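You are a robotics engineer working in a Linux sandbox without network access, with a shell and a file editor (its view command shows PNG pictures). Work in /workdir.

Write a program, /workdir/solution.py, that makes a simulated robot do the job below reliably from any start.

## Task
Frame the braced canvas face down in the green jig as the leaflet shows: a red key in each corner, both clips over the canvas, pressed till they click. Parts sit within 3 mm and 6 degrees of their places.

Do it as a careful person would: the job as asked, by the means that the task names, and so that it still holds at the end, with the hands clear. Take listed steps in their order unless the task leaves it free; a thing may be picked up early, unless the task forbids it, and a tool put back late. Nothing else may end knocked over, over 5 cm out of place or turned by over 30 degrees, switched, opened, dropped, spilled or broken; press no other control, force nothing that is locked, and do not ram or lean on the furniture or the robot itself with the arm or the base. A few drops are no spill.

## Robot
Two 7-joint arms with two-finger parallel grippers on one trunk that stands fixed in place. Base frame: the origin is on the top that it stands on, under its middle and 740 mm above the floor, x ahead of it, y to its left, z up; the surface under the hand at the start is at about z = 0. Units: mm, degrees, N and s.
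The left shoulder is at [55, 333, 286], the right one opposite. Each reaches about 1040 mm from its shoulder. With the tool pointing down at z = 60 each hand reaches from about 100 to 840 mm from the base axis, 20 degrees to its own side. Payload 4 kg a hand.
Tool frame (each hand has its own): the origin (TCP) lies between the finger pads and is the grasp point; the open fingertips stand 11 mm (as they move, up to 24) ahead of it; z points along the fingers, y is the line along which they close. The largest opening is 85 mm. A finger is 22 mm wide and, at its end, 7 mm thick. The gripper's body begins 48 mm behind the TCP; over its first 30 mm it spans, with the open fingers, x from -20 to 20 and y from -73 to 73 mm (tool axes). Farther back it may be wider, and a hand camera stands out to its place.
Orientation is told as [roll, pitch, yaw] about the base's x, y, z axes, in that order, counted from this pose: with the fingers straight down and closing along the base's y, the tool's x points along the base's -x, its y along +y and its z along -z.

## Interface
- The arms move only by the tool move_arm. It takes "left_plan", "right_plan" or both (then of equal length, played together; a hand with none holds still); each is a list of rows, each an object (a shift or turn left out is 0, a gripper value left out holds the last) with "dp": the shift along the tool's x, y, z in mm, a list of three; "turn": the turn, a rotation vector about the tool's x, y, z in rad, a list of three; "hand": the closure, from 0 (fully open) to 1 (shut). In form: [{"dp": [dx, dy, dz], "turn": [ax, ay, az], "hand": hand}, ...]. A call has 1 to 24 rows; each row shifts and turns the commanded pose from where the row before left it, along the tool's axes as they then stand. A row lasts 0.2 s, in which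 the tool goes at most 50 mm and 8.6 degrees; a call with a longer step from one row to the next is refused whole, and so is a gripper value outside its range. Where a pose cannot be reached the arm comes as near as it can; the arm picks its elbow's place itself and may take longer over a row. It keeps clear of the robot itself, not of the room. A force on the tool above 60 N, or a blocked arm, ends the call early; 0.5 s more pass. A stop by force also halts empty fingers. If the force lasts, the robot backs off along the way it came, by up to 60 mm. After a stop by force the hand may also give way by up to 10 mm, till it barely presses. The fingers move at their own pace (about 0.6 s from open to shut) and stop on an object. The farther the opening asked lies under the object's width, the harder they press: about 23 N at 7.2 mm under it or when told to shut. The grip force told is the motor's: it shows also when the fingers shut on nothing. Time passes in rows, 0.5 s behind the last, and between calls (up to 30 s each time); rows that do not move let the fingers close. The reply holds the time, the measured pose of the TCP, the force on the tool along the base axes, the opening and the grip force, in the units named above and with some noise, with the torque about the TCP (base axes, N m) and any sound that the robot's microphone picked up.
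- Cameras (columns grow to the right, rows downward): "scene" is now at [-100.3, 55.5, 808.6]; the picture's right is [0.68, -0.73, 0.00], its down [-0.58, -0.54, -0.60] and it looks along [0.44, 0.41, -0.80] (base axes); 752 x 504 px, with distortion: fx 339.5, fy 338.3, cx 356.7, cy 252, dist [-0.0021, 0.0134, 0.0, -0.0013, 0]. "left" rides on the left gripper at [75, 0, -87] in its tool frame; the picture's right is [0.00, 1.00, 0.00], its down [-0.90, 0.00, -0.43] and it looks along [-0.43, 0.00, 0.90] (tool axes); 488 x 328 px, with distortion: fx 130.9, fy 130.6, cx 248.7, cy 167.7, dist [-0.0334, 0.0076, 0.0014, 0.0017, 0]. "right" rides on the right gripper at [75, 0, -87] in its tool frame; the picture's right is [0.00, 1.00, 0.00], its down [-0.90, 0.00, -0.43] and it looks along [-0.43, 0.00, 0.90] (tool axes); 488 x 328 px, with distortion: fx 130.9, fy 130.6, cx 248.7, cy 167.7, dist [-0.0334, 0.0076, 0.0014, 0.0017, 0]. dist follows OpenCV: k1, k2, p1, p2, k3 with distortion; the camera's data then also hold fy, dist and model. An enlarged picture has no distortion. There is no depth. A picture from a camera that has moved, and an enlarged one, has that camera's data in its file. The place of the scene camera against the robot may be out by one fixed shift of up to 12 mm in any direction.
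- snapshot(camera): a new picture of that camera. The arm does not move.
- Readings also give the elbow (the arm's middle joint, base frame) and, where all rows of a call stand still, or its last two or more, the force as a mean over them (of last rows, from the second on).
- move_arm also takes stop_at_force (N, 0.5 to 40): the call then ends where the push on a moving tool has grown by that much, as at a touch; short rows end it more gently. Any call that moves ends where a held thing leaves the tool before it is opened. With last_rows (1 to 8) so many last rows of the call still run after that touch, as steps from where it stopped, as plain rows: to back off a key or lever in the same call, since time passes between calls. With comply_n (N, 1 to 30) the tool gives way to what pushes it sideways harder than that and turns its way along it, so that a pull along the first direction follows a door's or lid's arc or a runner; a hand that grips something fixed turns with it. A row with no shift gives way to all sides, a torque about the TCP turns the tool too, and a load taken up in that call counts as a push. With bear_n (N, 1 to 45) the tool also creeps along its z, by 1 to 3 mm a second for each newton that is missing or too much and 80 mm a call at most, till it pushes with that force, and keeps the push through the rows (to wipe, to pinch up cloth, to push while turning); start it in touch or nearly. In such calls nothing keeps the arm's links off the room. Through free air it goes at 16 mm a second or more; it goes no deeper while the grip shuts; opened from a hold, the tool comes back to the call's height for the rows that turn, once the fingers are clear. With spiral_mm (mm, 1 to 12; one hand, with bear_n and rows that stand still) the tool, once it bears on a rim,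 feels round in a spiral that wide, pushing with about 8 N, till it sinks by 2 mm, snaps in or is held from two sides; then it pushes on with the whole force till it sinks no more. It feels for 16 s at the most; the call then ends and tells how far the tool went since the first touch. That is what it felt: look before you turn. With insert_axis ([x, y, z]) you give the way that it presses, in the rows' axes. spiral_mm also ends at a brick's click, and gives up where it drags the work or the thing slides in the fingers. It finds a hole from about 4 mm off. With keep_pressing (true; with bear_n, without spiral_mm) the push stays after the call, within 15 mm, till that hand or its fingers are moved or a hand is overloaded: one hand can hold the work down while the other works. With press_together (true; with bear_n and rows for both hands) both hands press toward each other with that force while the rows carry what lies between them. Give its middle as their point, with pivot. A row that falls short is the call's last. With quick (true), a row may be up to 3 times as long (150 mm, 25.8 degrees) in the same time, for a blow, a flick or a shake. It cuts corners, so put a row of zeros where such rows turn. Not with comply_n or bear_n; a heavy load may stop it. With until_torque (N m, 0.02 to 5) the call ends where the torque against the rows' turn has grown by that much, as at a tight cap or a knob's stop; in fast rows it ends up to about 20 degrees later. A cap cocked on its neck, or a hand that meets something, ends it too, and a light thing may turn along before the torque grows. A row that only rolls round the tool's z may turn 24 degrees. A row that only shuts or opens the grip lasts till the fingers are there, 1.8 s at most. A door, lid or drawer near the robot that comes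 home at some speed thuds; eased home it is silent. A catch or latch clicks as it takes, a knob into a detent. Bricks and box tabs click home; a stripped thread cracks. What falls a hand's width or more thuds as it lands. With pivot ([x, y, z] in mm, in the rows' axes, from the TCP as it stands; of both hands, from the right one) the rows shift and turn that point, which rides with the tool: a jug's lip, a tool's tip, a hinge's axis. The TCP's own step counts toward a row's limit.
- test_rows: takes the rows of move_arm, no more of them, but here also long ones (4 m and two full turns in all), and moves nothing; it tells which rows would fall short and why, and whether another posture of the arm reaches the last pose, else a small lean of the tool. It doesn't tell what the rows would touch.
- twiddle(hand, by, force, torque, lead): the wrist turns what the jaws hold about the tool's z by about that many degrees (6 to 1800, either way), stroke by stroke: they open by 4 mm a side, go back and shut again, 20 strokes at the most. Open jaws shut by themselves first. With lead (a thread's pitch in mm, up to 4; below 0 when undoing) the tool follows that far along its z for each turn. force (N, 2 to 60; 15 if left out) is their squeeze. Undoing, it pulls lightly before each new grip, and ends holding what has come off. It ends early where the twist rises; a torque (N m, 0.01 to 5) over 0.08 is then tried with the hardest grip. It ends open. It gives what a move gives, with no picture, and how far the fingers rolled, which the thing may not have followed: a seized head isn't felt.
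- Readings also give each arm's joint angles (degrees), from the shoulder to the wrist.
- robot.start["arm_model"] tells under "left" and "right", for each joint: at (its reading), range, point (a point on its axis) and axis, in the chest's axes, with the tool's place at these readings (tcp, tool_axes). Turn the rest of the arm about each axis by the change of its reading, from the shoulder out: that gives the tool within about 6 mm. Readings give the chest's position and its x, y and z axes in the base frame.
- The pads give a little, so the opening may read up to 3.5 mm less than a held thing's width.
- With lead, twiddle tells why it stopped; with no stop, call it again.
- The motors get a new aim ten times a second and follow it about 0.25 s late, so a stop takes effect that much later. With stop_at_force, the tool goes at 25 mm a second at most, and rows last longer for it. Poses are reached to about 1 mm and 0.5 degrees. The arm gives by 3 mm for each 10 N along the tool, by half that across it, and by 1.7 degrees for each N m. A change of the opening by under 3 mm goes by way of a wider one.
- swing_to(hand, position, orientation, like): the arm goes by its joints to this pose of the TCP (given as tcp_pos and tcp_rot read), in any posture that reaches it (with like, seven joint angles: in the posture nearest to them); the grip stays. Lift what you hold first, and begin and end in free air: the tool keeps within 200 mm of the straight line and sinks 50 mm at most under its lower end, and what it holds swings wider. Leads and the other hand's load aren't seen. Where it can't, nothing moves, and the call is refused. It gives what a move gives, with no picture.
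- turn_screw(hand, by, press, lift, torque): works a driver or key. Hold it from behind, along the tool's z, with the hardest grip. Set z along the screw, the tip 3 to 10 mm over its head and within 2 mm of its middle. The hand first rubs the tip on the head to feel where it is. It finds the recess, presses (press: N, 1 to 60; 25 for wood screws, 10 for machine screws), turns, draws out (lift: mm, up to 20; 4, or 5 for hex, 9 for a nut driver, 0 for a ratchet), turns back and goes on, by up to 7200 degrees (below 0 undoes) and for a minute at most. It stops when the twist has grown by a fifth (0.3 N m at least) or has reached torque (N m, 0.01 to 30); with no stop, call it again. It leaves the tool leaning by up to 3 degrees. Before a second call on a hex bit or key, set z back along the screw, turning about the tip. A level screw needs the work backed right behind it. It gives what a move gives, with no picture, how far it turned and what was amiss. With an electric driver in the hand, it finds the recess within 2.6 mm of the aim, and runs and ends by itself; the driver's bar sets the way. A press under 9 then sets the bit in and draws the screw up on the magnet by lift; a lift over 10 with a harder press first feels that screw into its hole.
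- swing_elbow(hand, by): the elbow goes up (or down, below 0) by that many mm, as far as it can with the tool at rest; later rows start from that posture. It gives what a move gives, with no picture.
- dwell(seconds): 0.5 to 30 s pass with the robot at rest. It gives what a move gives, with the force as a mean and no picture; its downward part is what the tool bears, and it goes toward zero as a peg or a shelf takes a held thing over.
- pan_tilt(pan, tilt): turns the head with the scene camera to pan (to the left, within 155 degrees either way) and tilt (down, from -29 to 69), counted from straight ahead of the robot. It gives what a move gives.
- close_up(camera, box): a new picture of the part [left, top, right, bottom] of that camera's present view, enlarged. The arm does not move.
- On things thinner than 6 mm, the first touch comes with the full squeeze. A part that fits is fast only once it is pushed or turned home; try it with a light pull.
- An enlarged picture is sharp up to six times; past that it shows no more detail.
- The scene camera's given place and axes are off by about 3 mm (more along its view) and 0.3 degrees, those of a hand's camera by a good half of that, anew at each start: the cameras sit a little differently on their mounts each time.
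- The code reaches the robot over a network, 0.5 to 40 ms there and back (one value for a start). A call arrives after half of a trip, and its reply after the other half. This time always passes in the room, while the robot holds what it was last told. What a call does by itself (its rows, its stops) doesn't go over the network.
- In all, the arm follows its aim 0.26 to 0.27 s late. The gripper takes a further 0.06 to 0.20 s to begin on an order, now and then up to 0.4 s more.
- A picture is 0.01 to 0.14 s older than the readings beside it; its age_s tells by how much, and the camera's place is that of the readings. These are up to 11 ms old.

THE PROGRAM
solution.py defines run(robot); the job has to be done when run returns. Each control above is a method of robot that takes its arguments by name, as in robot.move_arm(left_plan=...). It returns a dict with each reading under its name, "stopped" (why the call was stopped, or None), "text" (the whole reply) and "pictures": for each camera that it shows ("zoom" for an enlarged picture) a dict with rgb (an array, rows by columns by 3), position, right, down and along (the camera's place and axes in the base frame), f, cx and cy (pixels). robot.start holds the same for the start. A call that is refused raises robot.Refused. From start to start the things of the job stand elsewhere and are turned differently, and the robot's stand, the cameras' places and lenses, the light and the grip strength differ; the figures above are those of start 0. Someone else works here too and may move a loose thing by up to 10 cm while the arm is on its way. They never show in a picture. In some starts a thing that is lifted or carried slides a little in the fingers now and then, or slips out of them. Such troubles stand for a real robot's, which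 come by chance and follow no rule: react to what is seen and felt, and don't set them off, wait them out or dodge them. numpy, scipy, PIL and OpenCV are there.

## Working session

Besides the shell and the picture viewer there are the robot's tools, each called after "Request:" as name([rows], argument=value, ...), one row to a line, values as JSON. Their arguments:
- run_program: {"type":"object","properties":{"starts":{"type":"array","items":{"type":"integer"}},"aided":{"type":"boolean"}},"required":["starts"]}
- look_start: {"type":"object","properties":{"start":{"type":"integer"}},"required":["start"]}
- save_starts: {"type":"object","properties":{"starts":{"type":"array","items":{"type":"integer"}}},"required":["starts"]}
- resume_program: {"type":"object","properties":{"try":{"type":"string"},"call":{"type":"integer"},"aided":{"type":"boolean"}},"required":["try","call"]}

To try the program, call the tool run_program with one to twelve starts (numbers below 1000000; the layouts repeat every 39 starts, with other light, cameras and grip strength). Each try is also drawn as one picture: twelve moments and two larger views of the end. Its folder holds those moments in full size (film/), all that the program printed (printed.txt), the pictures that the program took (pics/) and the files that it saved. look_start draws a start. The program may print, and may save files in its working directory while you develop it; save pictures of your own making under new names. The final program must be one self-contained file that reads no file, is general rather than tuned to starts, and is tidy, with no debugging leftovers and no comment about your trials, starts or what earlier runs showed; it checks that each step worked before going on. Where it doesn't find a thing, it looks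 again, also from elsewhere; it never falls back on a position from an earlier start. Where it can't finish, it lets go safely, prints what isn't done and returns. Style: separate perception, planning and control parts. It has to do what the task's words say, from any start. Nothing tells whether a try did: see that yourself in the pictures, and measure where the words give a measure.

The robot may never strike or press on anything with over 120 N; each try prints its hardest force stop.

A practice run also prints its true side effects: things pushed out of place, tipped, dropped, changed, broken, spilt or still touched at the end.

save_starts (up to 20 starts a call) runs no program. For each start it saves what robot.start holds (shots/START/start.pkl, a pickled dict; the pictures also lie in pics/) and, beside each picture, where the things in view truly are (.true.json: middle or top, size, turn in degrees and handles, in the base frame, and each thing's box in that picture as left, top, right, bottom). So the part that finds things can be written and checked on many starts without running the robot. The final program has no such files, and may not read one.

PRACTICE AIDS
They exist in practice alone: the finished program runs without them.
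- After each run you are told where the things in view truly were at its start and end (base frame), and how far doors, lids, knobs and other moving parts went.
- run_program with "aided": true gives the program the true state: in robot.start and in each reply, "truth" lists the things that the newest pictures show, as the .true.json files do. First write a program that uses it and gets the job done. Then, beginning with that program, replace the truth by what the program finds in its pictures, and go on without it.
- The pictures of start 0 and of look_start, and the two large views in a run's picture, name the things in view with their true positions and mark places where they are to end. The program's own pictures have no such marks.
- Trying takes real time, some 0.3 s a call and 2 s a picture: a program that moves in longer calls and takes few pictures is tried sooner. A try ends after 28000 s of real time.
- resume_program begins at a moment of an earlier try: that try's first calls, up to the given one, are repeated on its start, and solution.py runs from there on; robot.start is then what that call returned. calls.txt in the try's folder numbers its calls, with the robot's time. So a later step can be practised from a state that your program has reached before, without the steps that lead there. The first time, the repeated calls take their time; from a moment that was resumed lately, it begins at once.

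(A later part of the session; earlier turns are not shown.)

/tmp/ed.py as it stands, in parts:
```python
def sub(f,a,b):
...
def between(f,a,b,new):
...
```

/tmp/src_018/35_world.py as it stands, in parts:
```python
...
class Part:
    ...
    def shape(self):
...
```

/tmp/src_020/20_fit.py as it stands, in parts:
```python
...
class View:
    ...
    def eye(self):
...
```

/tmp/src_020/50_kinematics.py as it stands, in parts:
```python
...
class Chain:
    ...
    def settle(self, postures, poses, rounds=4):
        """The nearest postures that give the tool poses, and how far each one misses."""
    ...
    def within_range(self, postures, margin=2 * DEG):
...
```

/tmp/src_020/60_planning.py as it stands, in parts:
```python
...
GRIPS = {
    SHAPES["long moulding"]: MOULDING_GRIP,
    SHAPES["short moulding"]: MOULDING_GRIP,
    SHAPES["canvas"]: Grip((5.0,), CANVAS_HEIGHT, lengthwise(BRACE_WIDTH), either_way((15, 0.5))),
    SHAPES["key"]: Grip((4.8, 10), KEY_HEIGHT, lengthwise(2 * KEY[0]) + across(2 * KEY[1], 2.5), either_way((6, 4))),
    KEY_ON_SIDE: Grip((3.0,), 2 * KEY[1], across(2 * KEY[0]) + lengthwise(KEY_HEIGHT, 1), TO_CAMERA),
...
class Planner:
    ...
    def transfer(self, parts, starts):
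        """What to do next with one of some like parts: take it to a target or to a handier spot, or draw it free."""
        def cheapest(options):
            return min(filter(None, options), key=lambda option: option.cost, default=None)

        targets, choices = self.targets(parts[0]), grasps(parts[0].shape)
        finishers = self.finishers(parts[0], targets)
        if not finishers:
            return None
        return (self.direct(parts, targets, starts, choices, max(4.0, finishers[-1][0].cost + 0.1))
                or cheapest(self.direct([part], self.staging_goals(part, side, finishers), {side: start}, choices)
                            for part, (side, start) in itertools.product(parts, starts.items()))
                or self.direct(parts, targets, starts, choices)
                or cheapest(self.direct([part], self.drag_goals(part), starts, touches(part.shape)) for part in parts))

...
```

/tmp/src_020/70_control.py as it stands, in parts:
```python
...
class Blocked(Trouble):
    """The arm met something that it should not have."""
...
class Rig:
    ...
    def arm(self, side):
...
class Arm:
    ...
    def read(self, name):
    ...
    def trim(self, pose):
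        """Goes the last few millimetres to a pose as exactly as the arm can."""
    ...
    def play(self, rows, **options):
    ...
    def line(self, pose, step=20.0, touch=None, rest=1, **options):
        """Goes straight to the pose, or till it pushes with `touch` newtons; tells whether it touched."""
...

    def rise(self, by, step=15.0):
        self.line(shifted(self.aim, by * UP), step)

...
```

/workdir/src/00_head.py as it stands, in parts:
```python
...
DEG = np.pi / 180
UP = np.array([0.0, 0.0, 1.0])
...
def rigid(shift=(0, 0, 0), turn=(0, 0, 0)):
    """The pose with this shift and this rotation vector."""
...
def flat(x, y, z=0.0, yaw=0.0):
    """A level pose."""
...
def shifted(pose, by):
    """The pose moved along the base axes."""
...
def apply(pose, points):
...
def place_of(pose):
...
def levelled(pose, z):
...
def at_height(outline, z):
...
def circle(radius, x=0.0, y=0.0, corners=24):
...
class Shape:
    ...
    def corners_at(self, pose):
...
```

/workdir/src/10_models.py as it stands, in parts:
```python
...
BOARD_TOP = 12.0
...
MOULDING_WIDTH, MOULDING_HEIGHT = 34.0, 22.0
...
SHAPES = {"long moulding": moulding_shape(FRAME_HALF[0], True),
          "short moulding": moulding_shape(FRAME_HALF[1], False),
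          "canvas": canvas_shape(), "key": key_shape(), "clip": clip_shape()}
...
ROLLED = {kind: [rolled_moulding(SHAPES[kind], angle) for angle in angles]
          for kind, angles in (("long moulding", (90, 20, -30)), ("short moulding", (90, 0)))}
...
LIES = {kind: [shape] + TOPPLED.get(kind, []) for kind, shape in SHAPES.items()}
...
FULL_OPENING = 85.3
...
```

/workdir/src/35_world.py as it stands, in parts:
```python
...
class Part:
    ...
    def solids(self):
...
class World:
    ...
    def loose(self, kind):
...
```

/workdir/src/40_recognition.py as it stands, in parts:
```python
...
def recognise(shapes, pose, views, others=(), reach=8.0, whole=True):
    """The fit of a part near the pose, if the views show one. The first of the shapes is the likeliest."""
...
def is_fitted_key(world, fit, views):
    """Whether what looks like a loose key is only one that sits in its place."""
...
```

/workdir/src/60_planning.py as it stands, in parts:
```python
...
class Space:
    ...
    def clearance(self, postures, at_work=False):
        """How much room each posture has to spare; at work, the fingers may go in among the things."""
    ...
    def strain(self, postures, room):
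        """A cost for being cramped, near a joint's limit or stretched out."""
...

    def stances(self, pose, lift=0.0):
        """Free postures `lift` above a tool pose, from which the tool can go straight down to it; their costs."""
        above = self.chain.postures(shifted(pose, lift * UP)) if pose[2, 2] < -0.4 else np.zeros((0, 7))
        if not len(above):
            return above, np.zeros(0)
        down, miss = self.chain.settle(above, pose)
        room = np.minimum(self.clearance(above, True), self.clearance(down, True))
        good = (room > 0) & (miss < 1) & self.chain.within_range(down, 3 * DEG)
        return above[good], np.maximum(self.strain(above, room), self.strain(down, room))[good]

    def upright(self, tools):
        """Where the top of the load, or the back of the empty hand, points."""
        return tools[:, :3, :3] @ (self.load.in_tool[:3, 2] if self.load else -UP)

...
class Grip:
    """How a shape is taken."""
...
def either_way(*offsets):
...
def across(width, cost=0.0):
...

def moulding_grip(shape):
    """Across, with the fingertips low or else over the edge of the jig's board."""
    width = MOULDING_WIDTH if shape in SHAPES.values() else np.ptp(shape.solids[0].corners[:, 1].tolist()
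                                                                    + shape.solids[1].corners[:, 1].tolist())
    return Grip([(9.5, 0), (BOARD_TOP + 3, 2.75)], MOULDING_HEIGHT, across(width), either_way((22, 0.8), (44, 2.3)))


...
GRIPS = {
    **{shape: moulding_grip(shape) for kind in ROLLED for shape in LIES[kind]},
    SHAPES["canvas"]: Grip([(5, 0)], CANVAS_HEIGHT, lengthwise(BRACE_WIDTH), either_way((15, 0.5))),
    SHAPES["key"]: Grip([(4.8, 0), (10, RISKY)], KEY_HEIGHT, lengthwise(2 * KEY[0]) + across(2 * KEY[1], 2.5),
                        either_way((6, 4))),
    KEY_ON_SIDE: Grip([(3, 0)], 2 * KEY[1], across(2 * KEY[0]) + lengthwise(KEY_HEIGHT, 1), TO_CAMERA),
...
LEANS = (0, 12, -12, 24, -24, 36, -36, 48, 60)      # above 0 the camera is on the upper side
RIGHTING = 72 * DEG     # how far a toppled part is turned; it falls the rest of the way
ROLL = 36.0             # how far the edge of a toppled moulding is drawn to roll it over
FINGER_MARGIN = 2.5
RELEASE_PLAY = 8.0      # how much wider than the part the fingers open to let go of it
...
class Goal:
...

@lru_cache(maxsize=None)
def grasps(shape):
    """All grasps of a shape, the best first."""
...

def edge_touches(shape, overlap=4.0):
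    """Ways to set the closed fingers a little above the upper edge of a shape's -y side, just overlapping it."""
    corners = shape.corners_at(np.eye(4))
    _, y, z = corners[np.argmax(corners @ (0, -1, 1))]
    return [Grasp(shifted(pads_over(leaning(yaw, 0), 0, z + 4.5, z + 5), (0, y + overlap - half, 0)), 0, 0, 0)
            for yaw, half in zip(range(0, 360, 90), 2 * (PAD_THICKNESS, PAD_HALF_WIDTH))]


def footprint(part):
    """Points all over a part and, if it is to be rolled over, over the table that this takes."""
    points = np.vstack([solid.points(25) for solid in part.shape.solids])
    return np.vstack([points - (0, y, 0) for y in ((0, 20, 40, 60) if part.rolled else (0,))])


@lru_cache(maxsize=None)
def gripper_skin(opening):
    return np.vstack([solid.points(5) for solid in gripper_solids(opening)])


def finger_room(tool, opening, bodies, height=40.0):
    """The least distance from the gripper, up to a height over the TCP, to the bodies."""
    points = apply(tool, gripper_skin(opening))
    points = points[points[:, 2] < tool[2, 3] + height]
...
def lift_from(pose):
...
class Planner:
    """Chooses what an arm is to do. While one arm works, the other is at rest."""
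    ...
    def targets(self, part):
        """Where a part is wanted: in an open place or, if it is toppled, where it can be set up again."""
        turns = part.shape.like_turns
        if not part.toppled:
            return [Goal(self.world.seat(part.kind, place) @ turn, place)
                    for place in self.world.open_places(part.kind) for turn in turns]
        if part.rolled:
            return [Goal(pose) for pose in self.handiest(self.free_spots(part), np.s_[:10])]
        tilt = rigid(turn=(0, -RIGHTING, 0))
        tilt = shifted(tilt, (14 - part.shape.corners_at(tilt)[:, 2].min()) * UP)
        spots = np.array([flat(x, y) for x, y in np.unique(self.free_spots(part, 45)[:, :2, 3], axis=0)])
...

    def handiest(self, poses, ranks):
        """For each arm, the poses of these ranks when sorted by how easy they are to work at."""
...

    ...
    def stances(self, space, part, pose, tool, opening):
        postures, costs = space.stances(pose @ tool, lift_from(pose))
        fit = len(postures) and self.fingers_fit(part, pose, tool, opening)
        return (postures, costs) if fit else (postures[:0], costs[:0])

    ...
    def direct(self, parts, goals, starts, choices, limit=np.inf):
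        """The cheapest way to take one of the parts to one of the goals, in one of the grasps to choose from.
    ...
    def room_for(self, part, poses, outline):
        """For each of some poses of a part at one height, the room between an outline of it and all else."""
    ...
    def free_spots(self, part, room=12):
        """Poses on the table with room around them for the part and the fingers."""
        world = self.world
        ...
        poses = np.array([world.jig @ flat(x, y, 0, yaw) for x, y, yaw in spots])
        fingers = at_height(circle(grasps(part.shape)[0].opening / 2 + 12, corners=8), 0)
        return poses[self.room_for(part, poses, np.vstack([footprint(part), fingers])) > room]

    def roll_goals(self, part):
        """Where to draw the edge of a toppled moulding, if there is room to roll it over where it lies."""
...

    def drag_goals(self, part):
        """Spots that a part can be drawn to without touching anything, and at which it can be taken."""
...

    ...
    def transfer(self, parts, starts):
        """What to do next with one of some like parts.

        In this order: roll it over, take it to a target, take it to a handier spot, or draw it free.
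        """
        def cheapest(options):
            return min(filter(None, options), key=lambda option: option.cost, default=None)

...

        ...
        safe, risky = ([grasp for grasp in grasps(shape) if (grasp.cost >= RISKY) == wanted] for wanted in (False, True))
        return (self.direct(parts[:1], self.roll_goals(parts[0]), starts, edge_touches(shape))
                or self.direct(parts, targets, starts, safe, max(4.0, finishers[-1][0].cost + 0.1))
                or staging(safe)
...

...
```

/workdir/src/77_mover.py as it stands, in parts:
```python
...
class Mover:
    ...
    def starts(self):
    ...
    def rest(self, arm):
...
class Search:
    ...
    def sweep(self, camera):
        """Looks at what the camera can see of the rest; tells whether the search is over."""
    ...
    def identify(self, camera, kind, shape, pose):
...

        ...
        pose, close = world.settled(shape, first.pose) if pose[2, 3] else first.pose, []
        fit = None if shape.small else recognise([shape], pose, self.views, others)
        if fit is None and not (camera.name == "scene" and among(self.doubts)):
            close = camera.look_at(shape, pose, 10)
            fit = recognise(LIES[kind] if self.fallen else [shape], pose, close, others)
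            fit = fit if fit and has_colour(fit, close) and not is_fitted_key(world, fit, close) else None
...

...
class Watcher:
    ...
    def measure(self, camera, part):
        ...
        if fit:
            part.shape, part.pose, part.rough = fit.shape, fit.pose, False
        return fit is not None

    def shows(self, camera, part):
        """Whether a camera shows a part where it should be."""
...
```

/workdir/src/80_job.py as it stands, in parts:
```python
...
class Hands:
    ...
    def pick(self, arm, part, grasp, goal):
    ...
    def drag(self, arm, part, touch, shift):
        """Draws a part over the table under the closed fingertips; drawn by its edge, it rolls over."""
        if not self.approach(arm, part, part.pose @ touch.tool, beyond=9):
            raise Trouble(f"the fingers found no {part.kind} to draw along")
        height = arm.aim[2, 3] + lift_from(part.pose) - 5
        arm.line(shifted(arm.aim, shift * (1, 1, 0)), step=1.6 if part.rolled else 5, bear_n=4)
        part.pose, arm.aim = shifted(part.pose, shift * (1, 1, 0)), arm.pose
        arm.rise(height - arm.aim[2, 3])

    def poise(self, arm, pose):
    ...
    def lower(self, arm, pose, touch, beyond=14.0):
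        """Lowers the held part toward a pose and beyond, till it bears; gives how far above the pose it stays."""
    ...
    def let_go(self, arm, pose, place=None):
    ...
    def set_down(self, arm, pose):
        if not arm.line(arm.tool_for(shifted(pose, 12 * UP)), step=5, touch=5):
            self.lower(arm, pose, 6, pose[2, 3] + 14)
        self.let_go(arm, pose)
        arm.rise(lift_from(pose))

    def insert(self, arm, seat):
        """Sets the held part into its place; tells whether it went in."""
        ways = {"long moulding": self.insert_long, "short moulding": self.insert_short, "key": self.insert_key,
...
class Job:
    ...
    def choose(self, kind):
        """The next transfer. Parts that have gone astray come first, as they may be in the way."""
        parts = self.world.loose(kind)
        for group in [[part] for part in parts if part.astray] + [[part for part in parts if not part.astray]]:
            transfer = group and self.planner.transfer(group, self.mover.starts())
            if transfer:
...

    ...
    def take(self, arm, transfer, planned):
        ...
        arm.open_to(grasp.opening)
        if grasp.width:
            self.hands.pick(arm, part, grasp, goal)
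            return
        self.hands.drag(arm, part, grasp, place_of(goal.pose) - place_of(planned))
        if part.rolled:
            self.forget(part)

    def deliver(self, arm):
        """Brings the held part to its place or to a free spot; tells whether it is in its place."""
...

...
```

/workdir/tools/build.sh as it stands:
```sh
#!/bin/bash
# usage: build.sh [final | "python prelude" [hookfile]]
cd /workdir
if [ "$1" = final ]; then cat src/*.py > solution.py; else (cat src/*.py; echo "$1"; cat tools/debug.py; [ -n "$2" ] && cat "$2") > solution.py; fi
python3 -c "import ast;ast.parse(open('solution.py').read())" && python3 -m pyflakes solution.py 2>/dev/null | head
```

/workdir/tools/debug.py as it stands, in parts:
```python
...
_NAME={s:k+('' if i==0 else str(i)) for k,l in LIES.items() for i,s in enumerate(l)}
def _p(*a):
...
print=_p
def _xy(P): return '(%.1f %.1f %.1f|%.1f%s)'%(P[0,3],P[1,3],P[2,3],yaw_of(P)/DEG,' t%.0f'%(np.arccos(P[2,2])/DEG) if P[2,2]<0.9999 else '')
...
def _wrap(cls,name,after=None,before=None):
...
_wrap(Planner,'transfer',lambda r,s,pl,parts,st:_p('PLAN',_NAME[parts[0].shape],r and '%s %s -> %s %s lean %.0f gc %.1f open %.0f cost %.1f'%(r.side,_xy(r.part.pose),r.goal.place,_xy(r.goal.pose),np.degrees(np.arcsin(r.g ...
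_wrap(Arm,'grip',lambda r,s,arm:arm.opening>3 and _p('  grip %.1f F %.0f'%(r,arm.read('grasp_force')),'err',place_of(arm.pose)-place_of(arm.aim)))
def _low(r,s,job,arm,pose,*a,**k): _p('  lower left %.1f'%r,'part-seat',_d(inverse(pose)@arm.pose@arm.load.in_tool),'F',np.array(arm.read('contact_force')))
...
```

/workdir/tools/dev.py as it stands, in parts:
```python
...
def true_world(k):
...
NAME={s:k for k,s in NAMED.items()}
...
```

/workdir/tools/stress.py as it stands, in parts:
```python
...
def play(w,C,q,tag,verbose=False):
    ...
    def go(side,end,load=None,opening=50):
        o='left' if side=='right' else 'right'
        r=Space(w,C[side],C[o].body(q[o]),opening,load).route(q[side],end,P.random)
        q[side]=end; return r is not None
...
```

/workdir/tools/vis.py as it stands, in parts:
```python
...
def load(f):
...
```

```bash
cd /workdir; sed -i 's/route(q\[side\],end,P.random)/route(q[side],end,[],P.random)/' tools/plan_all.py tools/stress.py; cat > /tmp/e4.py <<'EOF'
exec(open('/tmp/ed.py').read())
sub('src/77_mover.py','''        if fit:
            part.shape, part.pose, part.rough = fit.shape, fit.pose, False
        return fit is not None
''','''        if fit is None or is_fitted_key(self.world, fit, views):
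            return False
        part.shape, part.pose, part.rough = fit.shape, fit.pose, False
        return True
''')
EOF
python3 /tmp/e4.py; cat > /tmp/t31.py <<'EOF'
exec(open('/workdir/tools/dev.py').read())
w,C,q=true_world(5); P=Planner(w,C)
for s in C: q[s]=P.rest(s)
for kind,pose in (('short moulding',flat(279.7,128.5,0,-178.9*DEG)),('long moulding',None)):
  for sh in ROLLED[kind]:
    part=w.loose(kind)[0]; old=part.shape,part.pose; part.shape=sh
    if pose is not None: part.pose=pose
    for _ in range(2):
        t=time.time(); tr=P.transfer([part],{s:(q[s],0) for s in C})
        print(NAME[sh],tr and (tr.side,tr.grasp.width,tr.grasp.cost,tr.goal.pose[:3,3]),'%.1f'%(time.time()-t))
        if not tr or not tr.grasp.width: break
        part.pose=tr.goal.pose
    part.shape,part.pose=old
EOF
timeout 300 python3 /tmp/t31.py; tools/build.sh "LIMIT=600; STOP_AFTER='key'; KINDS=['long moulding','short moulding']" tools/hook_roll.py
```

```text
short moulding1 ('right', np.float64(22.00000000000003), 2.75, array([ 80., 160.,   0.])) 13.3
short moulding1 ('right', np.float64(22.00000000000003), 0.0, array([ 80., 160.,   0.])) 9.5
short moulding2 ('right', np.float64(41.0), 2.75, array([ 40., 120.,   0.])) 15.1
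short moulding2 ('right', 0, 0, array([ 65.46, 145.46,   0.  ])) 9.5
long moulding1 ('left', np.float64(22.000000000000036), 0.8, array([400., 560.,   0.])) 15.4
long moulding1 ('left', 0, 0, array([400., 524.,   0.])) 10.7
long moulding2 ('left', np.float64(40.7505283838391), 0.5, array([400., 560.,   0.])) 16.2
long moulding2 ('left', 0, 0, array([400., 524.,   0.])) 18.0
long moulding3 ('left', np.float64(46.507041555162004), 3.25, array([400., 560.,   0.])) 17.2
long moulding3 ('left', 0, 0, array([400., 524.,   0.])) 15.2
```

```bash
cd /workdir; cat > /tmp/e5.py <<'EOF'
exec(open('/tmp/ed.py').read())
sub('src/60_planning.py','''            return [Goal(pose) for pose in self.handiest(self.free_spots(part), np.s_[:10])]
''','''            return [Goal(pose) for pose in self.handiest(self.free_spots(part), np.s_[:16])
                    if self.roll(replace(part, pose=pose), {side: (self.rest(side), 0) for side in self.chains}, part)]
''')
between('src/60_planning.py','''    def roll_goals(self, part):''','''    def drag_goals(''','''    def roll(self, part, starts):
        """The way to roll a toppled moulding over where it lies, if there is room for that."""
        if not part.rolled or part.pose[2, 3] > 1 or self.room_for(part, part.pose[None], footprint(part))[0] < 2:
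            return None
        return self.direct([part], [Goal(part.pose @ flat(0, -ROLL))], starts, edge_touches(part.shape))

''')
sub('src/60_planning.py','''            return [Goal(pose) for pose in self.handiest(self.free_spots(part), np.s_[:16])
                    if self.roll(replace(part, pose=pose), {side: (self.rest(side), 0) for side in self.chains}, part)]
''','''            spaces, ends = [self.space(side) for side in self.chains], (np.eye(4), flat(0, -ROLL))
            return [Goal(pose) for pose in self.handiest(self.free_spots(part), np.s_[:16])
                    if any(all(len(self.stances(space, part, pose @ end, touch.tool, RELEASE_PLAY)[0]) for end in ends)
                           for space in spaces for touch in edge_touches(part.shape))]
''')
sub('src/60_planning.py','''        """What to do next with one of some like parts.

        In this order: roll it over, take it to a target, take it to a handier spot, or draw it free.
        """
''','''        """What to do next with one of some like parts: take it to a target or to a handier spot, or draw it free."""
''')
sub('src/60_planning.py','''        return (self.direct(parts[:1], self.roll_goals(parts[0]), starts, edge_touches(shape))
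                or self.direct(parts, targets''','''        return (self.direct(parts, targets''')
sub('src/80_job.py','''        parts = self.world.loose(kind)
        for group in''','''        parts, starts = self.world.loose(kind), self.mover.starts()
        for group in''')
sub('src/80_job.py','''group and self.planner.transfer(group, self.mover.starts())''','''group and (self.planner.roll(group[0], starts) or self.planner.transfer(group, starts))''')
sub('tools/debug.py',"_wrap(Arm,'grip'","_wrap(Planner,'roll',lambda r,s,pl,part,st:r and _p('PLAN roll',_NAME[part.shape],r.side,_xy(part.pose)))\n_wrap(Arm,'grip'")
sub('../tmp/t31.py','tr=P.transfer([part],{s:(q[s],0) for s in C})','st={s:(q[s],0) for s in C}; tr=P.roll(part,st) or P.transfer([part],st)')
EOF
python3 /tmp/e5.py; timeout 300 python3 /tmp/t31.py; tools/build.sh "LIMIT=600; STOP_AFTER='key'; KINDS=['long moulding','short moulding']" tools/hook_roll.py
```

```text
short moulding1 ('right', np.float64(22.00000000000003), 2.75, array([ 40., 120.,   0.])) 14.0
short moulding1 ('right', 0, 0, array([ 65.46, 145.46,   0.  ])) 0.2
short moulding2 ('right', np.float64(41.0), 2.75, array([ 40., 120.,   0.])) 16.8
short moulding2 ('right', 0, 0, array([ 65.46, 145.46,   0.  ])) 0.2
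long moulding1 ('left', np.float64(22.000000000000036), 0.8, array([400., 560.,   0.])) 20.3
long moulding1 ('left', 0, 0, array([400., 524.,   0.])) 0.1
long moulding2 ('left', np.float64(40.7505283838391), 0.5, array([400., 560.,   0.])) 18.0
long moulding2 ('left', 0, 0, array([400., 524.,   0.])) 0.1
long moulding3 ('left', np.float64(46.507041555162004), 3.25, array([400., 560.,   0.])) 22.1
long moulding3 ('left', 0, 0, array([400., 524.,   0.])) 0.2
```

Request:
run_program(starts=[45,56,41,49])

```text
start 45: the program ran to its end; ended at 376 s after 201 calls; force stops 0; side effects: none; picture: runs/021_start45/film.png
truly, at the start (base frame, mm): long frame moulding middle [197.0, 559.0, 15.0], turned 176.0 degrees; butterfly key middle [295.0, 760.0, 8.0], turned -10.0 degrees; short frame moulding middle [177.0, 162.0, 11.0], turned 180.0 degrees; butterfly key middle [61.0, 703.0, 8.0], turned 158.0 degrees; long frame moulding middle [276.0, 677.0, 15.0], turned -16.0 degrees; butterfly key middle [48.0, 792.0, 8.0], turned -62.0 degrees; short frame moulding middle [275.0, 77.0, 11.0], turned 170.0 degrees; butterfly key middle [345.0, 796.0, 8.0], turned -134.0 degrees; braced canvas middle [265.0, -63.0, 8.0], turned -12.0 degrees; canvas clip middle [290.0, 829.0, 8.0], turned 26.0 degrees; canvas clip middle [9.0, 630.0, 8.0], turned -141.0 degrees; picture frame leaflet middle [542.0, 345.0, 133.0], turned -99.0 degrees; square pot rim middle [180.0, -213.0, 9.0], turned -90.0 degrees; grooved post middle [214.0, -319.0, 79.0], turned 180.0 degrees
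truly, at the end (base frame, mm): long frame moulding middle [324.0, 350.0, 27.0], turned 90.0 degrees; butterfly key middle [295.0, 760.0, 8.0], turned -10.0 degrees; short frame moulding middle [245.0, 246.0, 23.0], turned 0.0 degrees; butterfly key middle [61.0, 703.0, 8.0], turned 158.0 degrees; long frame moulding middle [166.0, 350.0, 27.0], turned -90.0 degrees; butterfly key middle [48.0, 792.0, 8.0], turned -62.0 degrees; short frame moulding middle [244.0, 453.0, 23.0], turned 180.0 degrees; butterfly key middle [345.0, 796.0, 8.0], turned -134.0 degrees; braced canvas middle [265.0, -63.0, 8.0], turned -12.0 degrees; canvas clip middle [290.0, 829.0, 8.0], turned 26.0 degrees; canvas clip middle [9.0, 630.0, 8.0], turned -141.0 degrees; picture frame leaflet middle [542.0, 345.0, 133.0], turned -99.0 degrees
[ 376|201] END real 435 cpu 128 pics 99 fitted 4

start 56: the program ran to its end; ended at 255 s after 162 calls; force stops 0; side effects: none; picture: runs/021_start56/film.png
truly, at the start (base frame, mm): long frame moulding middle [262.0, 155.0, 15.0], turned -8.0 degrees; butterfly key middle [574.0, 195.0, 8.0], turned -20.0 degrees; short frame moulding middle [115.0, -182.0, 11.0], turned -42.0 degrees; butterfly key middle [34.0, 136.0, 8.0], turned 81.0 degrees; long frame moulding middle [274.0, 230.0, 15.0], turned 0.0 degrees; butterfly key middle [79.0, 35.0, 8.0], turned 13.0 degrees; short frame moulding middle [291.0, -328.0, 11.0], turned -175.0 degrees; butterfly key middle [406.0, 419.0, 8.0], turned 4.0 degrees; braced canvas middle [321.0, -453.0, 8.0], turned 6.0 degrees; canvas clip middle [184.0, 438.0, 8.0], turned -112.0 degrees; canvas clip middle [253.0, 378.0, 8.0], turned 68.0 degrees; picture frame leaflet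 middle [577.0, -111.0, 133.0], turned -97.0 degrees
truly, at the end (base frame, mm): long frame moulding middle [216.0, -50.0, 27.0], turned -90.0 degrees; butterfly key middle [574.0, 195.0, 8.0], turned -20.0 degrees; short frame moulding middle [295.0, -155.0, 23.0], turned 0.0 degrees; butterfly key middle [34.0, 136.0, 8.0], turned 81.0 degrees; long frame moulding middle [373.0, -50.0, 27.0], turned 90.0 degrees; butterfly key middle [79.0, 35.0, 8.0], turned 13.0 degrees; short frame moulding middle [294.0, 53.0, 23.0], turned -180.0 degrees; butterfly key middle [406.0, 419.0, 8.0], turned 4.0 degrees; braced canvas middle [321.0, -453.0, 8.0], turned 6.0 degrees; canvas clip middle [184.0, 438.0, 8.0], turned -112.0 degrees; canvas clip middle [253.0, 378.0, 8.0], turned 68.0 degrees; picture frame leaflet middle [577.0, -111.0, 133.0], turned -97.0 degrees
[ 255|162] END real 293 cpu 53 pics 75 fitted 4

start 41: the program ran to its end; ended at 187 s after 58 calls; force stops 0; side effects: none; picture: runs/021_start41/film.png
truly, at the start (base frame, mm): long frame moulding middle [311.0, 500.0, 15.0], turned 2.0 degrees; butterfly key middle [511.0, 729.0, 8.0], turned -85.0 degrees; short frame moulding middle [154.0, 140.0, 11.0], turned 143.0 degrees; butterfly key middle [379.0, 606.0, 8.0], turned 24.0 degrees; long frame moulding middle [106.0, 612.0, 15.0], turned 166.0 degrees; butterfly key middle [132.0, 517.0, 8.0], turned -126.0 degrees; short frame moulding middle [275.0, 16.0, 11.0], turned 180.0 degrees; butterfly key middle [320.0, 793.0, 8.0], turned 57.0 degrees; braced canvas middle [259.0, -100.0, 8.0], turned -9.0 degrees; canvas clip middle [482.0, 575.0, 8.0], turned -170.0 degrees; canvas clip middle [277.0,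 654.0, 8.0], turned 62.0 degrees; picture frame leaflet middle [563.0, 298.0, 133.0], turned -93.0 degrees; square pot rim middle [230.0, -263.0, 9.0], turned -90.0 degrees
truly, at the end (base frame, mm): long frame moulding middle [311.0, 500.0, 15.0], turned 2.0 degrees; butterfly key middle [511.0, 729.0, 8.0], turned -85.0 degrees; short frame moulding middle [154.0, 140.0, 11.0], turned 143.0 degrees; long frame moulding middle [106.0, 612.0, 15.0], turned 166.0 degrees; butterfly key middle [132.0, 517.0, 8.0], turned -126.0 degrees; short frame moulding middle [275.0, 16.0, 11.0], turned 180.0 degrees; butterfly key middle [320.0, 793.0, 8.0], turned 57.0 degrees; braced canvas middle [259.0, -100.0, 8.0], turned -9.0 degrees; canvas clip middle [482.0, 575.0, 8.0], turned -170.0 degrees; canvas clip middle [277.0, 654.0, 8.0], turned 62.0 degrees; square pot rim middle [230.0, -263.0, 9.0], turned -90.0 degrees; grooved post middle [206.0, -369.0, 79.0], turned 180.0 degrees; grooved post middle [264.0, -369.0, 79.0], turned 180.0 degrees; grooved post middle [206.0, -427.0, 79.0], turned 180.0 degrees
[ 187| 58] Trace un
    try: _run(robot)
         ~~~~^^^^^^^
  File "solution.py", line 2714, in run
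    job.work()
    ~~~~~~~~^^
  File "solution.py", line 2523, in work
    self.persist(self.take_stock)
    ~~~~~~~~~~~~^^^^^^^^^^^^^^^^^
  File "solution.py", line 2537, in persist
    if step():
       ~~~~^^
  File "solution.py", line 2839, in _ts2
    _stage(job,part)
    ~~~~~~^^^^^^^^^^
  File "solution.py", line 2828, in _stage
    tr=pl.direct([part],goals,job.mover.starts(),grasps(part.shape)); arm=job.rig.arm(tr.side); cam=job.watcher.cameras[arm]
                                                                                      ^^^^^^^
AttributeError: 'NoneType' object has no attribute 'side'

[ 187| 58] END real 271 cpu 141 pics 41 fitted 0

start 49: the program ran to its end; ended at 76 s after 46 calls; force stops 0; side effects: none; picture: runs/021_start49/film.png
truly, at the start (base frame, mm): long frame moulding middle [302.0, 276.0, 15.0], turned 1.0 degrees; butterfly key middle [289.0, 159.0, 8.0], turned -154.0 degrees; short frame moulding middle [178.0, -218.0, 11.0], turned 177.0 degrees; butterfly key middle [345.0, 355.0, 8.0], turned 171.0 degrees; long frame moulding middle [340.0, 528.0, 15.0], turned -167.0 degrees; butterfly key middle [177.0, 184.0, 8.0], turned -161.0 degrees; short frame moulding middle [245.0, -293.0, 11.0], turned -176.0 degrees; butterfly key middle [495.0, 332.0, 8.0], turned -64.0 degrees; braced canvas middle [255.0, -408.0, 8.0], turned -176.0 degrees; canvas clip middle [226.0, 349.0, 8.0], turned 170.0 degrees; canvas clip middle [281.0, 365.0, 8.0], turned 15.0 degrees; picture frame leaflet middle [585.0, 46.0, 133.0], turned -101.0 degrees
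truly, at the end (base frame, mm): long frame moulding middle [302.0, 276.0, 15.0], turned 1.0 degrees; butterfly key middle [289.0, 159.0, 8.0], turned -154.0 degrees; short frame moulding middle [178.0, -218.0, 11.0], turned 177.0 degrees; butterfly key middle [345.0, 355.0, 8.0], turned 171.0 degrees; long frame moulding middle [340.0, 528.0, 15.0], turned -167.0 degrees; short frame moulding middle [245.0, -293.0, 11.0], turned -176.0 degrees; butterfly key middle [495.0, 332.0, 8.0], turned -64.0 degrees; braced canvas middle [255.0, -408.0, 8.0], turned -176.0 degrees; canvas clip middle [226.0, 349.0, 8.0], turned 170.0 degrees; canvas clip middle [281.0, 365.0, 8.0], turned 15.0 degrees
[  76| 46] Trace un
    try: _run(robot)
         ~~~~^^^^^^^
  File "solution.py", line 2714, in run
    job.work()
    ~~~~~~~~^^
  File "solution.py", line 2523, in work
    self.persist(self.take_stock)
    ~~~~~~~~~~~~^^^^^^^^^^^^^^^^^
  File "solution.py", line 2537, in persist
    if step():
       ~~~~^^
  File "solution.py", line 2839, in _ts2
    _stage(job,part)
    ~~~~~~^^^^^^^^^^
  File "solution.py", line 2828, in _stage
    tr=pl.direct([part],goals,job.mover.starts(),grasps(part.shape)); arm=job.rig.arm(tr.side); cam=job.watcher.cameras[arm]
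                                                                                      ^^^^^^^
AttributeError: 'NoneType' object has no attribute 'side'

[  76| 46] END real 116 cpu 36 pics 35 fitted 0
```

```bash
cd /workdir; for s in 45 56; do echo "== $s"; grep -v "rec \(key\|clip\|canvas\)" runs/021_start$s/trace.txt | cut -c1-170 | grep -v "lower\|inhand\|mount" | head -60; done
```

```text
== 45
[   0|  2] room (246.5 344.5 0.0|-89.8) leaf (455.8 357.0 0.0|-99.1) -596 444 -376 dz 9.0
[   2| 10]   rec short moulding OK (179.9 161.4 -0.2|180.0) d (-0.0 -0.0 -0.2|0.0) 0.85:0.67 0.66  3..8
[   2| 10]   rec short moulding OK (278.9 76.1 0.1|170.1) d (0.0 0.0 0.1|-0.0) 0.85:0.66 0.67  3..8
[  70| 34] see [189.  572.3   0. ] 206 left 26
[  70| 37]   rec long moulding OK (198.4 561.3 -0.3|175.9) d (0.0 0.0 -0.3|-0.0) 0.71:0.47 0.49  3..28
[  70| 37]   rec long moulding OK (275.0 672.5 -0.5|-16.0) d (0.0 0.0 -0.5|-0.0) 0.70:0.67 0.43  3..28
[  82| 40] see [379.7 850.6   0. ] 123 left 31
[  82| 43] FOUND True 11 cpu 40
[  93| 49]   rec short moulding OK (276.5 80.0 -1.2|170.1) d (0.6 1.1 -1.2|0.0) 0.89:0.79 0.81  [34, 35, 36]
[  99| 52]   grip 33.9 F 29 err [-0.2 -0.1  0.4]
[ 101| 53]   route 3 1.3s
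[ 122| 67]   rec short moulding OK (509.1 764.9 -1.1|45.4) d (-0.4 -0.8 -1.1|0.4) 0.94:0.80 0.82  [39, 40, 41]
[ 133| 71] WRONG ROLL z -21.9
[ 136| 76]   rec short moulding2 OK (510.7 765.9 -0.6|45.0) d (-0.1 0.0 -0.6|0.0) 0.66:0.64 0.69 alt 0.53 [43, 44]
[ 136| 76] FOUND True 11 cpu 9
[ 136| 76] NOW short moulding2 (510.7 765.9 0.0|45.0)
[ 136| 76] PLAN long moulding left (198.4 561.3 0.0|175.9) -> 1 (326.9 349.5 12.0|90.1) lean 0 gc 0.0 open 52 cost 1.7 1.0s
[ 152| 81]   rec long moulding OK (197.8 561.3 -1.2|176.0) d (0.6 0.1 -1.2|0.1) 0.89:0.75 0.73 alt 0.29 0.31 0.59 0.52 0.36 0.29 [45, 46, 47]
[ 163| 84]   grip 34.1 F 29 err [-0.8  0.2  0.3]
[ 177| 97]   rec long moulding OK (327.3 349.3 10.6|90.1) d (-0.3 -0.4 -1.4|0.1) 0.93:0.75 0.76  [50, 51, 52]
[ 177| 97] FITTED long moulding 1 (-0.3 -0.4 0.0|0.1) 52
[ 177| 97] PLAN long moulding left (275.0 672.5 0.0|-16.0) -> 0 (163.9 349.3 12.0|-89.9) lean 36 gc 4.5 open 52 cost 7.4 4.0s
[ 188|101]   rec long moulding OK (275.7 672.9 -2.4|-15.9) d (0.6 0.5 -2.4|0.2) 0.94:0.79  [53, 54]
[ 194|104]   grip 33.8 F 28 err [-0.6 -0.2  0.8]
[ 209|115]   rec long moulding OK (163.0 347.4 9.0|-90.0) d (1.9 -0.9 -3.0|-0.1) 0.85:0.78  [57, 58]
[ 209|115] FITTED long moulding 0 (1.9 -0.9 0.0|-0.1) 58
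[ 209|115] PLAN roll short moulding2 left (510.7 765.9 0.0|45.0)
[ 216|121]   rec short moulding OK (512.1 763.5 -1.2|45.2) d (-0.7 -2.7 -1.2|0.1) 0.93:0.78 0.82 alt 0.73 0.37 0.27 0.37 [59, 60, 61]
[ 216|121] PLAN short moulding right (178.5 166.4 0.0|179.9) -> 1 (245.5 242.5 12.0|0.1) lean 0 gc 0.0 open 52 cost 2.8 0.7s
[ 244|134] PLAN short moulding right (178.5 166.4 0.0|179.9) -> 1 (245.5 242.5 12.0|0.1) lean 0 gc 0.0 open 52 cost 1.8 1.2s
[ 253|139]   rec short moulding OK (177.2 165.3 -0.8|179.9) d (1.3 1.0 -0.8|-0.0) 0.90:0.77 0.78  [71, 72, 73]
[ 257|141] Setback: the fingers came down on something at a short moulding
[ 258|142] PLAN short moulding right (177.2 165.3 0.0|179.9) -> 1 (245.5 242.5 12.0|0.1) lean 0 gc 0.0 open 52 cost 1.6 1.1s
[ 260|146]   rec short moulding2 NO (176.8 179.2 -1.8|-0.9) d (0.5 -13.8 -1.8|179.3) 0.56:0.03 0.47 alt 0.38 0.18 0.33 0.51 [74, 75, 76]
[ 260|146] Setback: a short moulding is not where it was seen
[ 260|149]   rec short moulding2 OK (119.8 139.0 0.6|179.3) d (0.0 0.0 0.6|-0.0) 0.83:0.84 0.69 alt 0.60 [77, 78, 79]
[ 260|149] FOUND True 11 cpu 11
[ 260|149] PLAN short moulding2 right (119.8 139.0 0.0|179.3) -> None (469.8 45.7 0.0|45.1) lean 0 gc 0.0 open 59 cost 0.8 17.7s
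[ 296|154]   rec short moulding OK (117.5 142.6 -0.7|179.1) d (2.4 -3.6 -0.7|-0.1) 0.92:0.79 0.80 alt 0.66 0.57 0.25 0.33 [80, 81, 82]
[ 296|154] PLAN short moulding right (117.5 142.6 0.0|179.1) -> 1 (245.5 242.5 12.0|0.1) lean 0 gc 0.0 open 52 cost 1.6 0.7s
[ 302|159]   rec short moulding OK (117.4 142.4 -0.3|179.1) d (0.1 0.2 -0.3|-0.0) 0.91:0.80 0.79  [83, 84, 85]
[ 308|162]   grip 33.7 F 28 err [-0.2  0.1 -0.4]
[ 334|177]   rec short moulding OK (245.9 242.6 12.0|-0.2) d (0.3 0.1 -0.0|-0.3) 0.92:0.76 0.79  [88, 89, 90]
[ 334|177] FITTED short moulding 1 (0.3 0.1 0.0|-0.3) 90
[ 334|177] PLAN short moulding left (512.1 763.5 0.0|45.2) -> 0 (245.2 456.3 12.0|-179.9) lean 12 gc 0.7 open 52 cost 3.7 0.7s
[ 346|183]   rec short moulding OK (512.8 763.4 -1.3|45.2) d (0.4 -0.6 -1.3|0.0) 0.95:0.83 0.84  [91, 92, 93]
[ 352|186]   grip 33.7 F 29 err [ 0.1  0.4 -0.1]
[ 376|201]   rec short moulding OK (244.5 456.5 10.5|179.9) d (0.8 -0.2 -1.5|-0.1) 0.87:0.67 0.78  [96, 97, 98]
[ 376|201] FITTED short moulding 0 (0.8 -0.2 0.0|-0.1) 98
[ 376|201] END real 435 cpu 128 pics 99 fitted 4
== 56
[   0|  2] room (297.2 -50.8 0.0|-90.2) leaf (488.4 -103.3 0.0|-97.2) -600 444 -372 dz 2.6
[   3|  9]   rec long moulding OK (277.0 225.2 0.8|-0.5) d (-0.0 -0.0 0.8|0.0) 0.80:0.67 0.66  3..7
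[   3|  9]   rec long moulding OK (264.5 150.1 0.5|-8.7) d (-0.0 -0.0 0.5|0.0) 0.82:0.68 0.65  3..7
[   3|  9]   rec short moulding NO (292.1 -324.4 -0.1|-175.6) d (-0.0 0.0 -0.1|-0.0) 0.86:0.69  3..7
[   3| 11]   rec short moulding OK (292.8 -325.0 -1.6|-175.6) d (-0.6 0.7 -1.6|0.1) 0.93:0.75 0.80  [8, 9]
[   3| 11]   rec short moulding OK (114.6 -184.9 -0.3|-42.5) d (-0.0 0.0 -0.3|0.0) 0.70:0.66 0.63  3..7
[  60| 35] see [142.6 461.4   0. ] 117 left 27
[  60| 37] FOUND True 11 cpu 19
[  72| 43]   rec short moulding OK (112.2 -185.0 -0.6|-42.3) d (-0.8 0.1 -0.6|-0.1) 0.92:0.81 0.78  [29, 30, 31]
[  79| 46]   grip 33.7 F 38 err [-0.3 -0.3 -0.1]
[  99| 60]   rec short moulding OK (562.3 369.9 -0.0|45.4) d (0.2 -0.3 -0.0|0.3) 0.94:0.79 0.82  [34, 35, 36]
[ 110| 64] WRONG ROLL z -21.8
[ 113| 70]   rec short moulding2 OK (563.5 370.2 -0.2|45.0) d (-0.1 0.0 -0.2|0.0) 0.66:0.63 0.73 alt 0.59 [38, 39, 40]
[ 113| 70] FOUND True 11 cpu 7
[ 113| 70] NOW short moulding2 (563.5 370.2 0.0|45.0)
[ 113| 70] PLAN long moulding left (260.8 150.2 0.0|-8.3) -> 0 (213.1 -50.6 12.0|-89.9) lean 0 gc 0.0 open 52 cost 1.2 1.2s
[ 126| 75]   rec long moulding OK (261.7 151.1 -0.1|-8.5) d (0.8 1.0 -0.1|-0.1) 0.94:0.82 0.75  [41, 42, 43]
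[ 133| 79]   grip 34.2 F 38 err [ 1.2 -0.   0.8]
[ 149| 92]   rec long moulding OK (213.0 -50.4 11.6|-89.6) d (-0.1 -0.1 -0.4|0.3) 0.90:0.81  [46, 47, 48]
[ 149| 92] FITTED long moulding 0 (-0.1 -0.1 0.0|0.3) 48
[ 149| 92] PLAN long moulding left (272.8 225.4 0.0|-0.2) -> 1 (376.1 -50.3 12.0|90.1) lean -12 gc 0.7 open 52 cost 2.0 1.8s
[ 156| 97]   rec long moulding OK (274.0 226.6 -0.1|-0.3) d (1.1 1.2 -0.1|-0.1) 0.95:0.80 0.77  [49, 50, 51]
[ 162|100]   grip 33.8 F 38 err [ 0.  -0.7 -0.6]
[ 180|111]   rec long moulding OK (376.1 -50.7 11.8|90.0) d (-0.3 0.0 -0.2|-0.1) 0.90:0.80 0.77  [53, 54, 55]
[ 180|111] FITTED long moulding 1 (-0.3 0.0 0.0|-0.1) 55
[ 180|111] PLAN roll short moulding2 left (563.5 370.2 0.0|45.0)
[ 184|116]   rec short moulding OK (565.3 367.3 -0.8|45.3) d (-0.8 -3.3 -0.8|0.2) 0.93:0.84 0.86 alt 0.63 0.46 0.22 0.25 [56, 57, 58]
[ 184|116] PLAN short moulding left (291.7 -324.7 0.0|-175.2) -> 0 (294.5 56.4 12.0|-179.9) lean 0 gc 0.0 open 52 cost 1.3 0.9s
[ 196|122]   rec short moulding OK (290.6 -324.4 -0.5|-175.4) d (1.1 -0.4 -0.5|-0.1) 0.90:0.79 0.79  [59, 60, 61]
[ 203|125]   grip 33.9 F 37 err [ 0.  -1.8  1.5]
[ 222|139]   rec short moulding OK (294.0 56.2 11.7|-179.9) d (0.5 0.2 -0.3|0.0) 0.90:0.81 0.73  [64, 65, 66]
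[ 222|139] FITTED short moulding 0 (0.5 0.2 0.0|0.0) 66
[ 222|139] PLAN short moulding left (565.3 367.3 0.0|45.3) -> 1 (294.8 -157.4 12.0|0.1) lean 0 gc 0.0 open 52 cost 1.1 0.6s
[ 227|144]   rec short moulding OK (565.3 366.9 -0.3|45.2) d (-0.3 -0.3 -0.3|-0.0) 0.94:0.82 0.79  [67, 68, 69]
[ 233|147]   grip 34.1 F 38 err [-0.4 -0.7  0.4]
[ 255|162]   rec short moulding OK (294.5 -158.4 11.4|0.0) d (-0.3 -1.1 -0.6|-0.1) 0.93:0.74 0.80  [72, 73, 74]
[ 255|162] FITTED short moulding 1 (-0.3 -1.1 0.0|-0.1) 74
[ 255|162] END real 293 cpu 53 pics 75 fitted 4
```

```bash
cd /workdir; cat > /tmp/e6.py <<'EOF'
exec(open('/tmp/ed.py').read())
# ---- drop the fingertip rolling
between('src/60_planning.py','def edge_touches(','''@lru_cache(maxsize=None)
def gripper_skin(''','''def footprint(part):
    """Points over the table that a part takes up with the fingers, and with the hand if that is to roll it over."""
    points = [solid.points(25) for solid in part.shape.solids]
    if part.rolled:
        points += [points[0] - (0, SWEEP, 0), [(x, -y, 0) for x in range(-60, 61, 30) for y in range(70, 191, 30)]]
    return np.vstack(points + [at_height(circle(grasps(part.shape)[0].opening / 2 + 12, corners=8), 0)])


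def sweep_from(pose):
    """The level shift that trips over a moulding which is held on its edge at the pose."""
    return -SWEEP * levelled(pose, 0)[:3, 1]


''')
between('src/60_planning.py','''    def roll(self, part, starts):''','''    def drag_goals(''','')
sub('src/80_job.py','''group and (self.planner.roll(group[0], starts) or self.planner.transfer(group, starts))''','''group and self.planner.transfer(group, starts)''')
between('tools/debug.py',"_wrap(Planner,'roll'","_wrap(Arm,'grip'",'')
sub('src/60_planning.py','''        fingers = at_height(circle(grasps(part.shape)[0].opening / 2 + 12, corners=8), 0)
        return poses[self.room_for(part, poses, np.vstack([footprint(part), fingers])) > room]
''','''        return poses[self.room_for(part, poses, footprint(part)) > room]
''')
sub('src/60_planning.py','''RIGHTING = 72 * DEG     # how far a toppled part is turned; it falls the rest of the way
ROLL = 36.0             # how far the edge of a toppled moulding is drawn to roll it over
''','''RIGHTING = 72 * DEG     # how far a toppled key or clip is turned; it falls the rest of the way
ROLLING = 50 * DEG      # how far a toppled moulding is turned
SWEEP = 45.0            # and how far the opening hand then draws it on, so that it trips over
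''')
between('src/60_planning.py','''        if part.rolled:
            spaces, ends''','''    def handiest(''','''        tilt = rigid(turn=(ROLLING, 0, 0) if part.rolled else (0, -RIGHTING, 0))
        tilt = shifted(tilt, (14 - part.shape.corners_at(tilt)[:, 2].min()) * UP)
        if part.rolled:
            return [Goal(spot @ tilt) for spot in self.handiest(self.free_spots(part, 5), np.s_[:60:3])]
        spots = np.array([flat(x, y) for x, y in np.unique(self.free_spots(part, 45)[:, :2, 3], axis=0)])
        return [Goal(spot @ flat(0, 0, 0, yaw * DEG) @ tilt @ turn)
                for spot in self.handiest(spots, np.s_[:6:5]) for yaw in range(0, 360, 45) for turn in turns]

''')
between('src/60_planning.py','def moulding_grip(','KNOB = ','''def rolling_grip(shape):
    """Across and high up, so that the lower finger stays off the table when the moulding is turned."""
    corners = np.vstack([solid.corners for solid in shape.solids[:2]])
    low = min(corners[corners @ (0, side, 0.1) > (corners @ (0, side, 0.1)).max() - 0.5, 2].max() for side in (-1, 1))
    return Grip([(max(low - 11, BOARD_TOP + 2.8), 0)], corners[:, 2].max(), across(np.ptp(corners[:, 1])),
                either_way((22, 0.8), (44, 2.3)))


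MOULDING_GRIP = Grip([(9.5, 0), (BOARD_TOP + 3, 2.75)], MOULDING_HEIGHT, across(MOULDING_WIDTH),
                     either_way((22, 0.8), (44, 2.3)))
''')
sub('src/60_planning.py','''    **{shape: moulding_grip(shape) for kind in ROLLED for shape in LIES[kind]},
''','''    SHAPES["long moulding"]: MOULDING_GRIP,
    SHAPES["short moulding"]: MOULDING_GRIP,
    **{shape: rolling_grip(shape) for shapes in ROLLED.values() for shape in shapes},
''')
between('src/60_planning.py','''    def stances(self, pose, lift=0.0):''','''    def upright(''','''    def stances(self, pose, lift=0.0, onward=()):
        """Free postures `lift` above a tool pose, and their costs. From them the tool can go down and shift onward."""
        above = self.chain.postures(shifted(pose, lift * UP)) if pose[2, 2] < -0.4 else np.zeros((0, 7))
        if not len(above):
            return above, np.zeros(0)
        postures, good, room = above, True, self.clearance(above, True)
        for target in [pose] + [shifted(pose, shift) for shift in onward]:
            postures, miss = self.chain.settle(postures, target)
            room = np.minimum(room, self.clearance(postures, True))
            good = good & (room > 0) & (miss < 1) & self.chain.within_range(postures, 3 * DEG)
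        return above[good], np.maximum(self.strain(above, room), self.strain(postures, room))[good]

''')
sub('src/60_planning.py','''        postures, costs = space.stances(pose @ tool, lift_from(pose))
''','''        tripped = part.rolled and pose[2, 1] > np.sin(ROLLING) - 0.01
        postures, costs = space.stances(pose @ tool, lift_from(pose), [sweep_from(pose) - 14 * UP] * bool(tripped))
''')
# ---- control
sub('src/80_job.py','''        arm.line(shifted(arm.aim, shift * (1, 1, 0)), step=1.6 if part.rolled else 5, bear_n=4)
        part.pose, arm.aim = shifted(part.pose, shift * (1, 1, 0)), arm.pose
        arm.rise(height - arm.aim[2, 3])
''','''        arm.line(shifted(arm.aim, shift), step=5, bear_n=4)
        part.pose, arm.aim = shifted(part.pose, shift), arm.pose
        arm.rise(lift_from(part.pose) - 5)
''')
sub('src/80_job.py','''        height = arm.aim[2, 3] + lift_from(part.pose) - 5
''','')
sub('src/80_job.py','''under the closed fingertips; drawn by its edge, it rolls over."""''','''under the closed fingertips."""''')
sub('src/80_job.py','beyond=9','beyond=7')
between('src/80_job.py','''        if grasp.width:
            self.hands.pick''','''    def deliver(self, arm):''','''        if grasp.width:
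            self.hands.pick(arm, part, grasp, goal)
        else:
            self.hands.drag(arm, part, grasp, (place_of(goal.pose) - place_of(planned)) * (1, 1, 0))

''')
sub('src/80_job.py','''            self.lower(arm, pose, 6, pose[2, 3] + 14)
        self.let_go(arm, pose)
''','''            self.lower(arm, pose, 6, pose[2, 3] + 14)
        if arm.load.part.rolled and pose[2, 3] > 0:
            arm.trim(shifted(arm.pose, 0.5 * UP))
            arm.sweep(sweep_from(pose), arm.opening + RELEASE_PLAY)
        self.let_go(arm, pose)
''')
sub('src/70_control.py','''    def rise(self''','''    def sweep(self, shift, width):
        """Shifts briskly, and opens the fingers to a width just after setting off."""
        rows = [{"dp": (shift @ self.aim[:3, :3] / 4).tolist()} for _ in range(4)] + [{}]
        rows[1]["hand"] = float(1 - width / FULL_OPENING)
        stopped = self.play(rows)
        self.aim = self.pose if stopped else shifted(self.aim, shift)
        if stopped:
            raise Blocked(stopped)

    def rise(self''')
sub('src/77_mover.py','''        fit = None if shape.small else recognise([shape], pose, self.views, others)
''','''        shapes = LIES[kind] if self.fallen else [shape]
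        fit = None if shape.small else recognise(shapes, pose, self.views, others)
''')
sub('src/77_mover.py','''recognise(LIES[kind] if self.fallen else [shape], pose, close, others)''','''recognise(shapes, pose, close, others)''')
sub('../tmp/t31.py','tr=P.roll(part,st) or P.transfer','tr=P.transfer')
sub('../tmp/t31.py','''        if not tr or not tr.grasp.width: break''','''        print('   low',GRIPS[sh].lows, 'lean',np.degrees(np.arcsin(tr.grasp.tool[2,0])), 'tips at touch-down',apply(tr.goal.pose@tr.grasp.tool,gripper_skin(round(tr.grasp.width)))[:,2].min()-14)
        if tr.goal.pose[2,3]>0: break''')
EOF
python3 /tmp/e6.py; timeout 500 python3 /tmp/t31.py
```

```text
short moulding1 ('left', np.float64(22.00000000000003), 0.0, array([600.  , 520.  ,  22.43])) 8.3
   low [(np.float64(23.0), 0)] lean 0.0 tips at touch-down 7.792961643811516
short moulding2 ('left', np.float64(41.0), 0.0, array([600. , 560. ,  29.7])) 9.0
   low [(14.8, 0)] lean 0.0 tips at touch-down 2.5221032443818814
long moulding1 ('left', np.float64(22.000000000000036), 0.7155417527999328, array([480.  , 480.  ,  22.43])) 16.2
   low [(np.float64(23.0), 0)] lean -12.0 tips at touch-down 8.0955656596798
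long moulding2 ('left', np.float64(40.7505283838391), 4.51806401235912, array([ 40.  , 760.  ,  25.49])) 69.2
   low [(14.8, 0)] lean 35.99999999999999 tips at touch-down -1.3953780542123866
long moulding3 ('left', np.float64(46.507041555162004), 0.5, array([480.  , 480.  ,  21.28])) 11.9
   low [(14.8, 0)] lean 0.0 tips at touch-down -8.148139127638643
```

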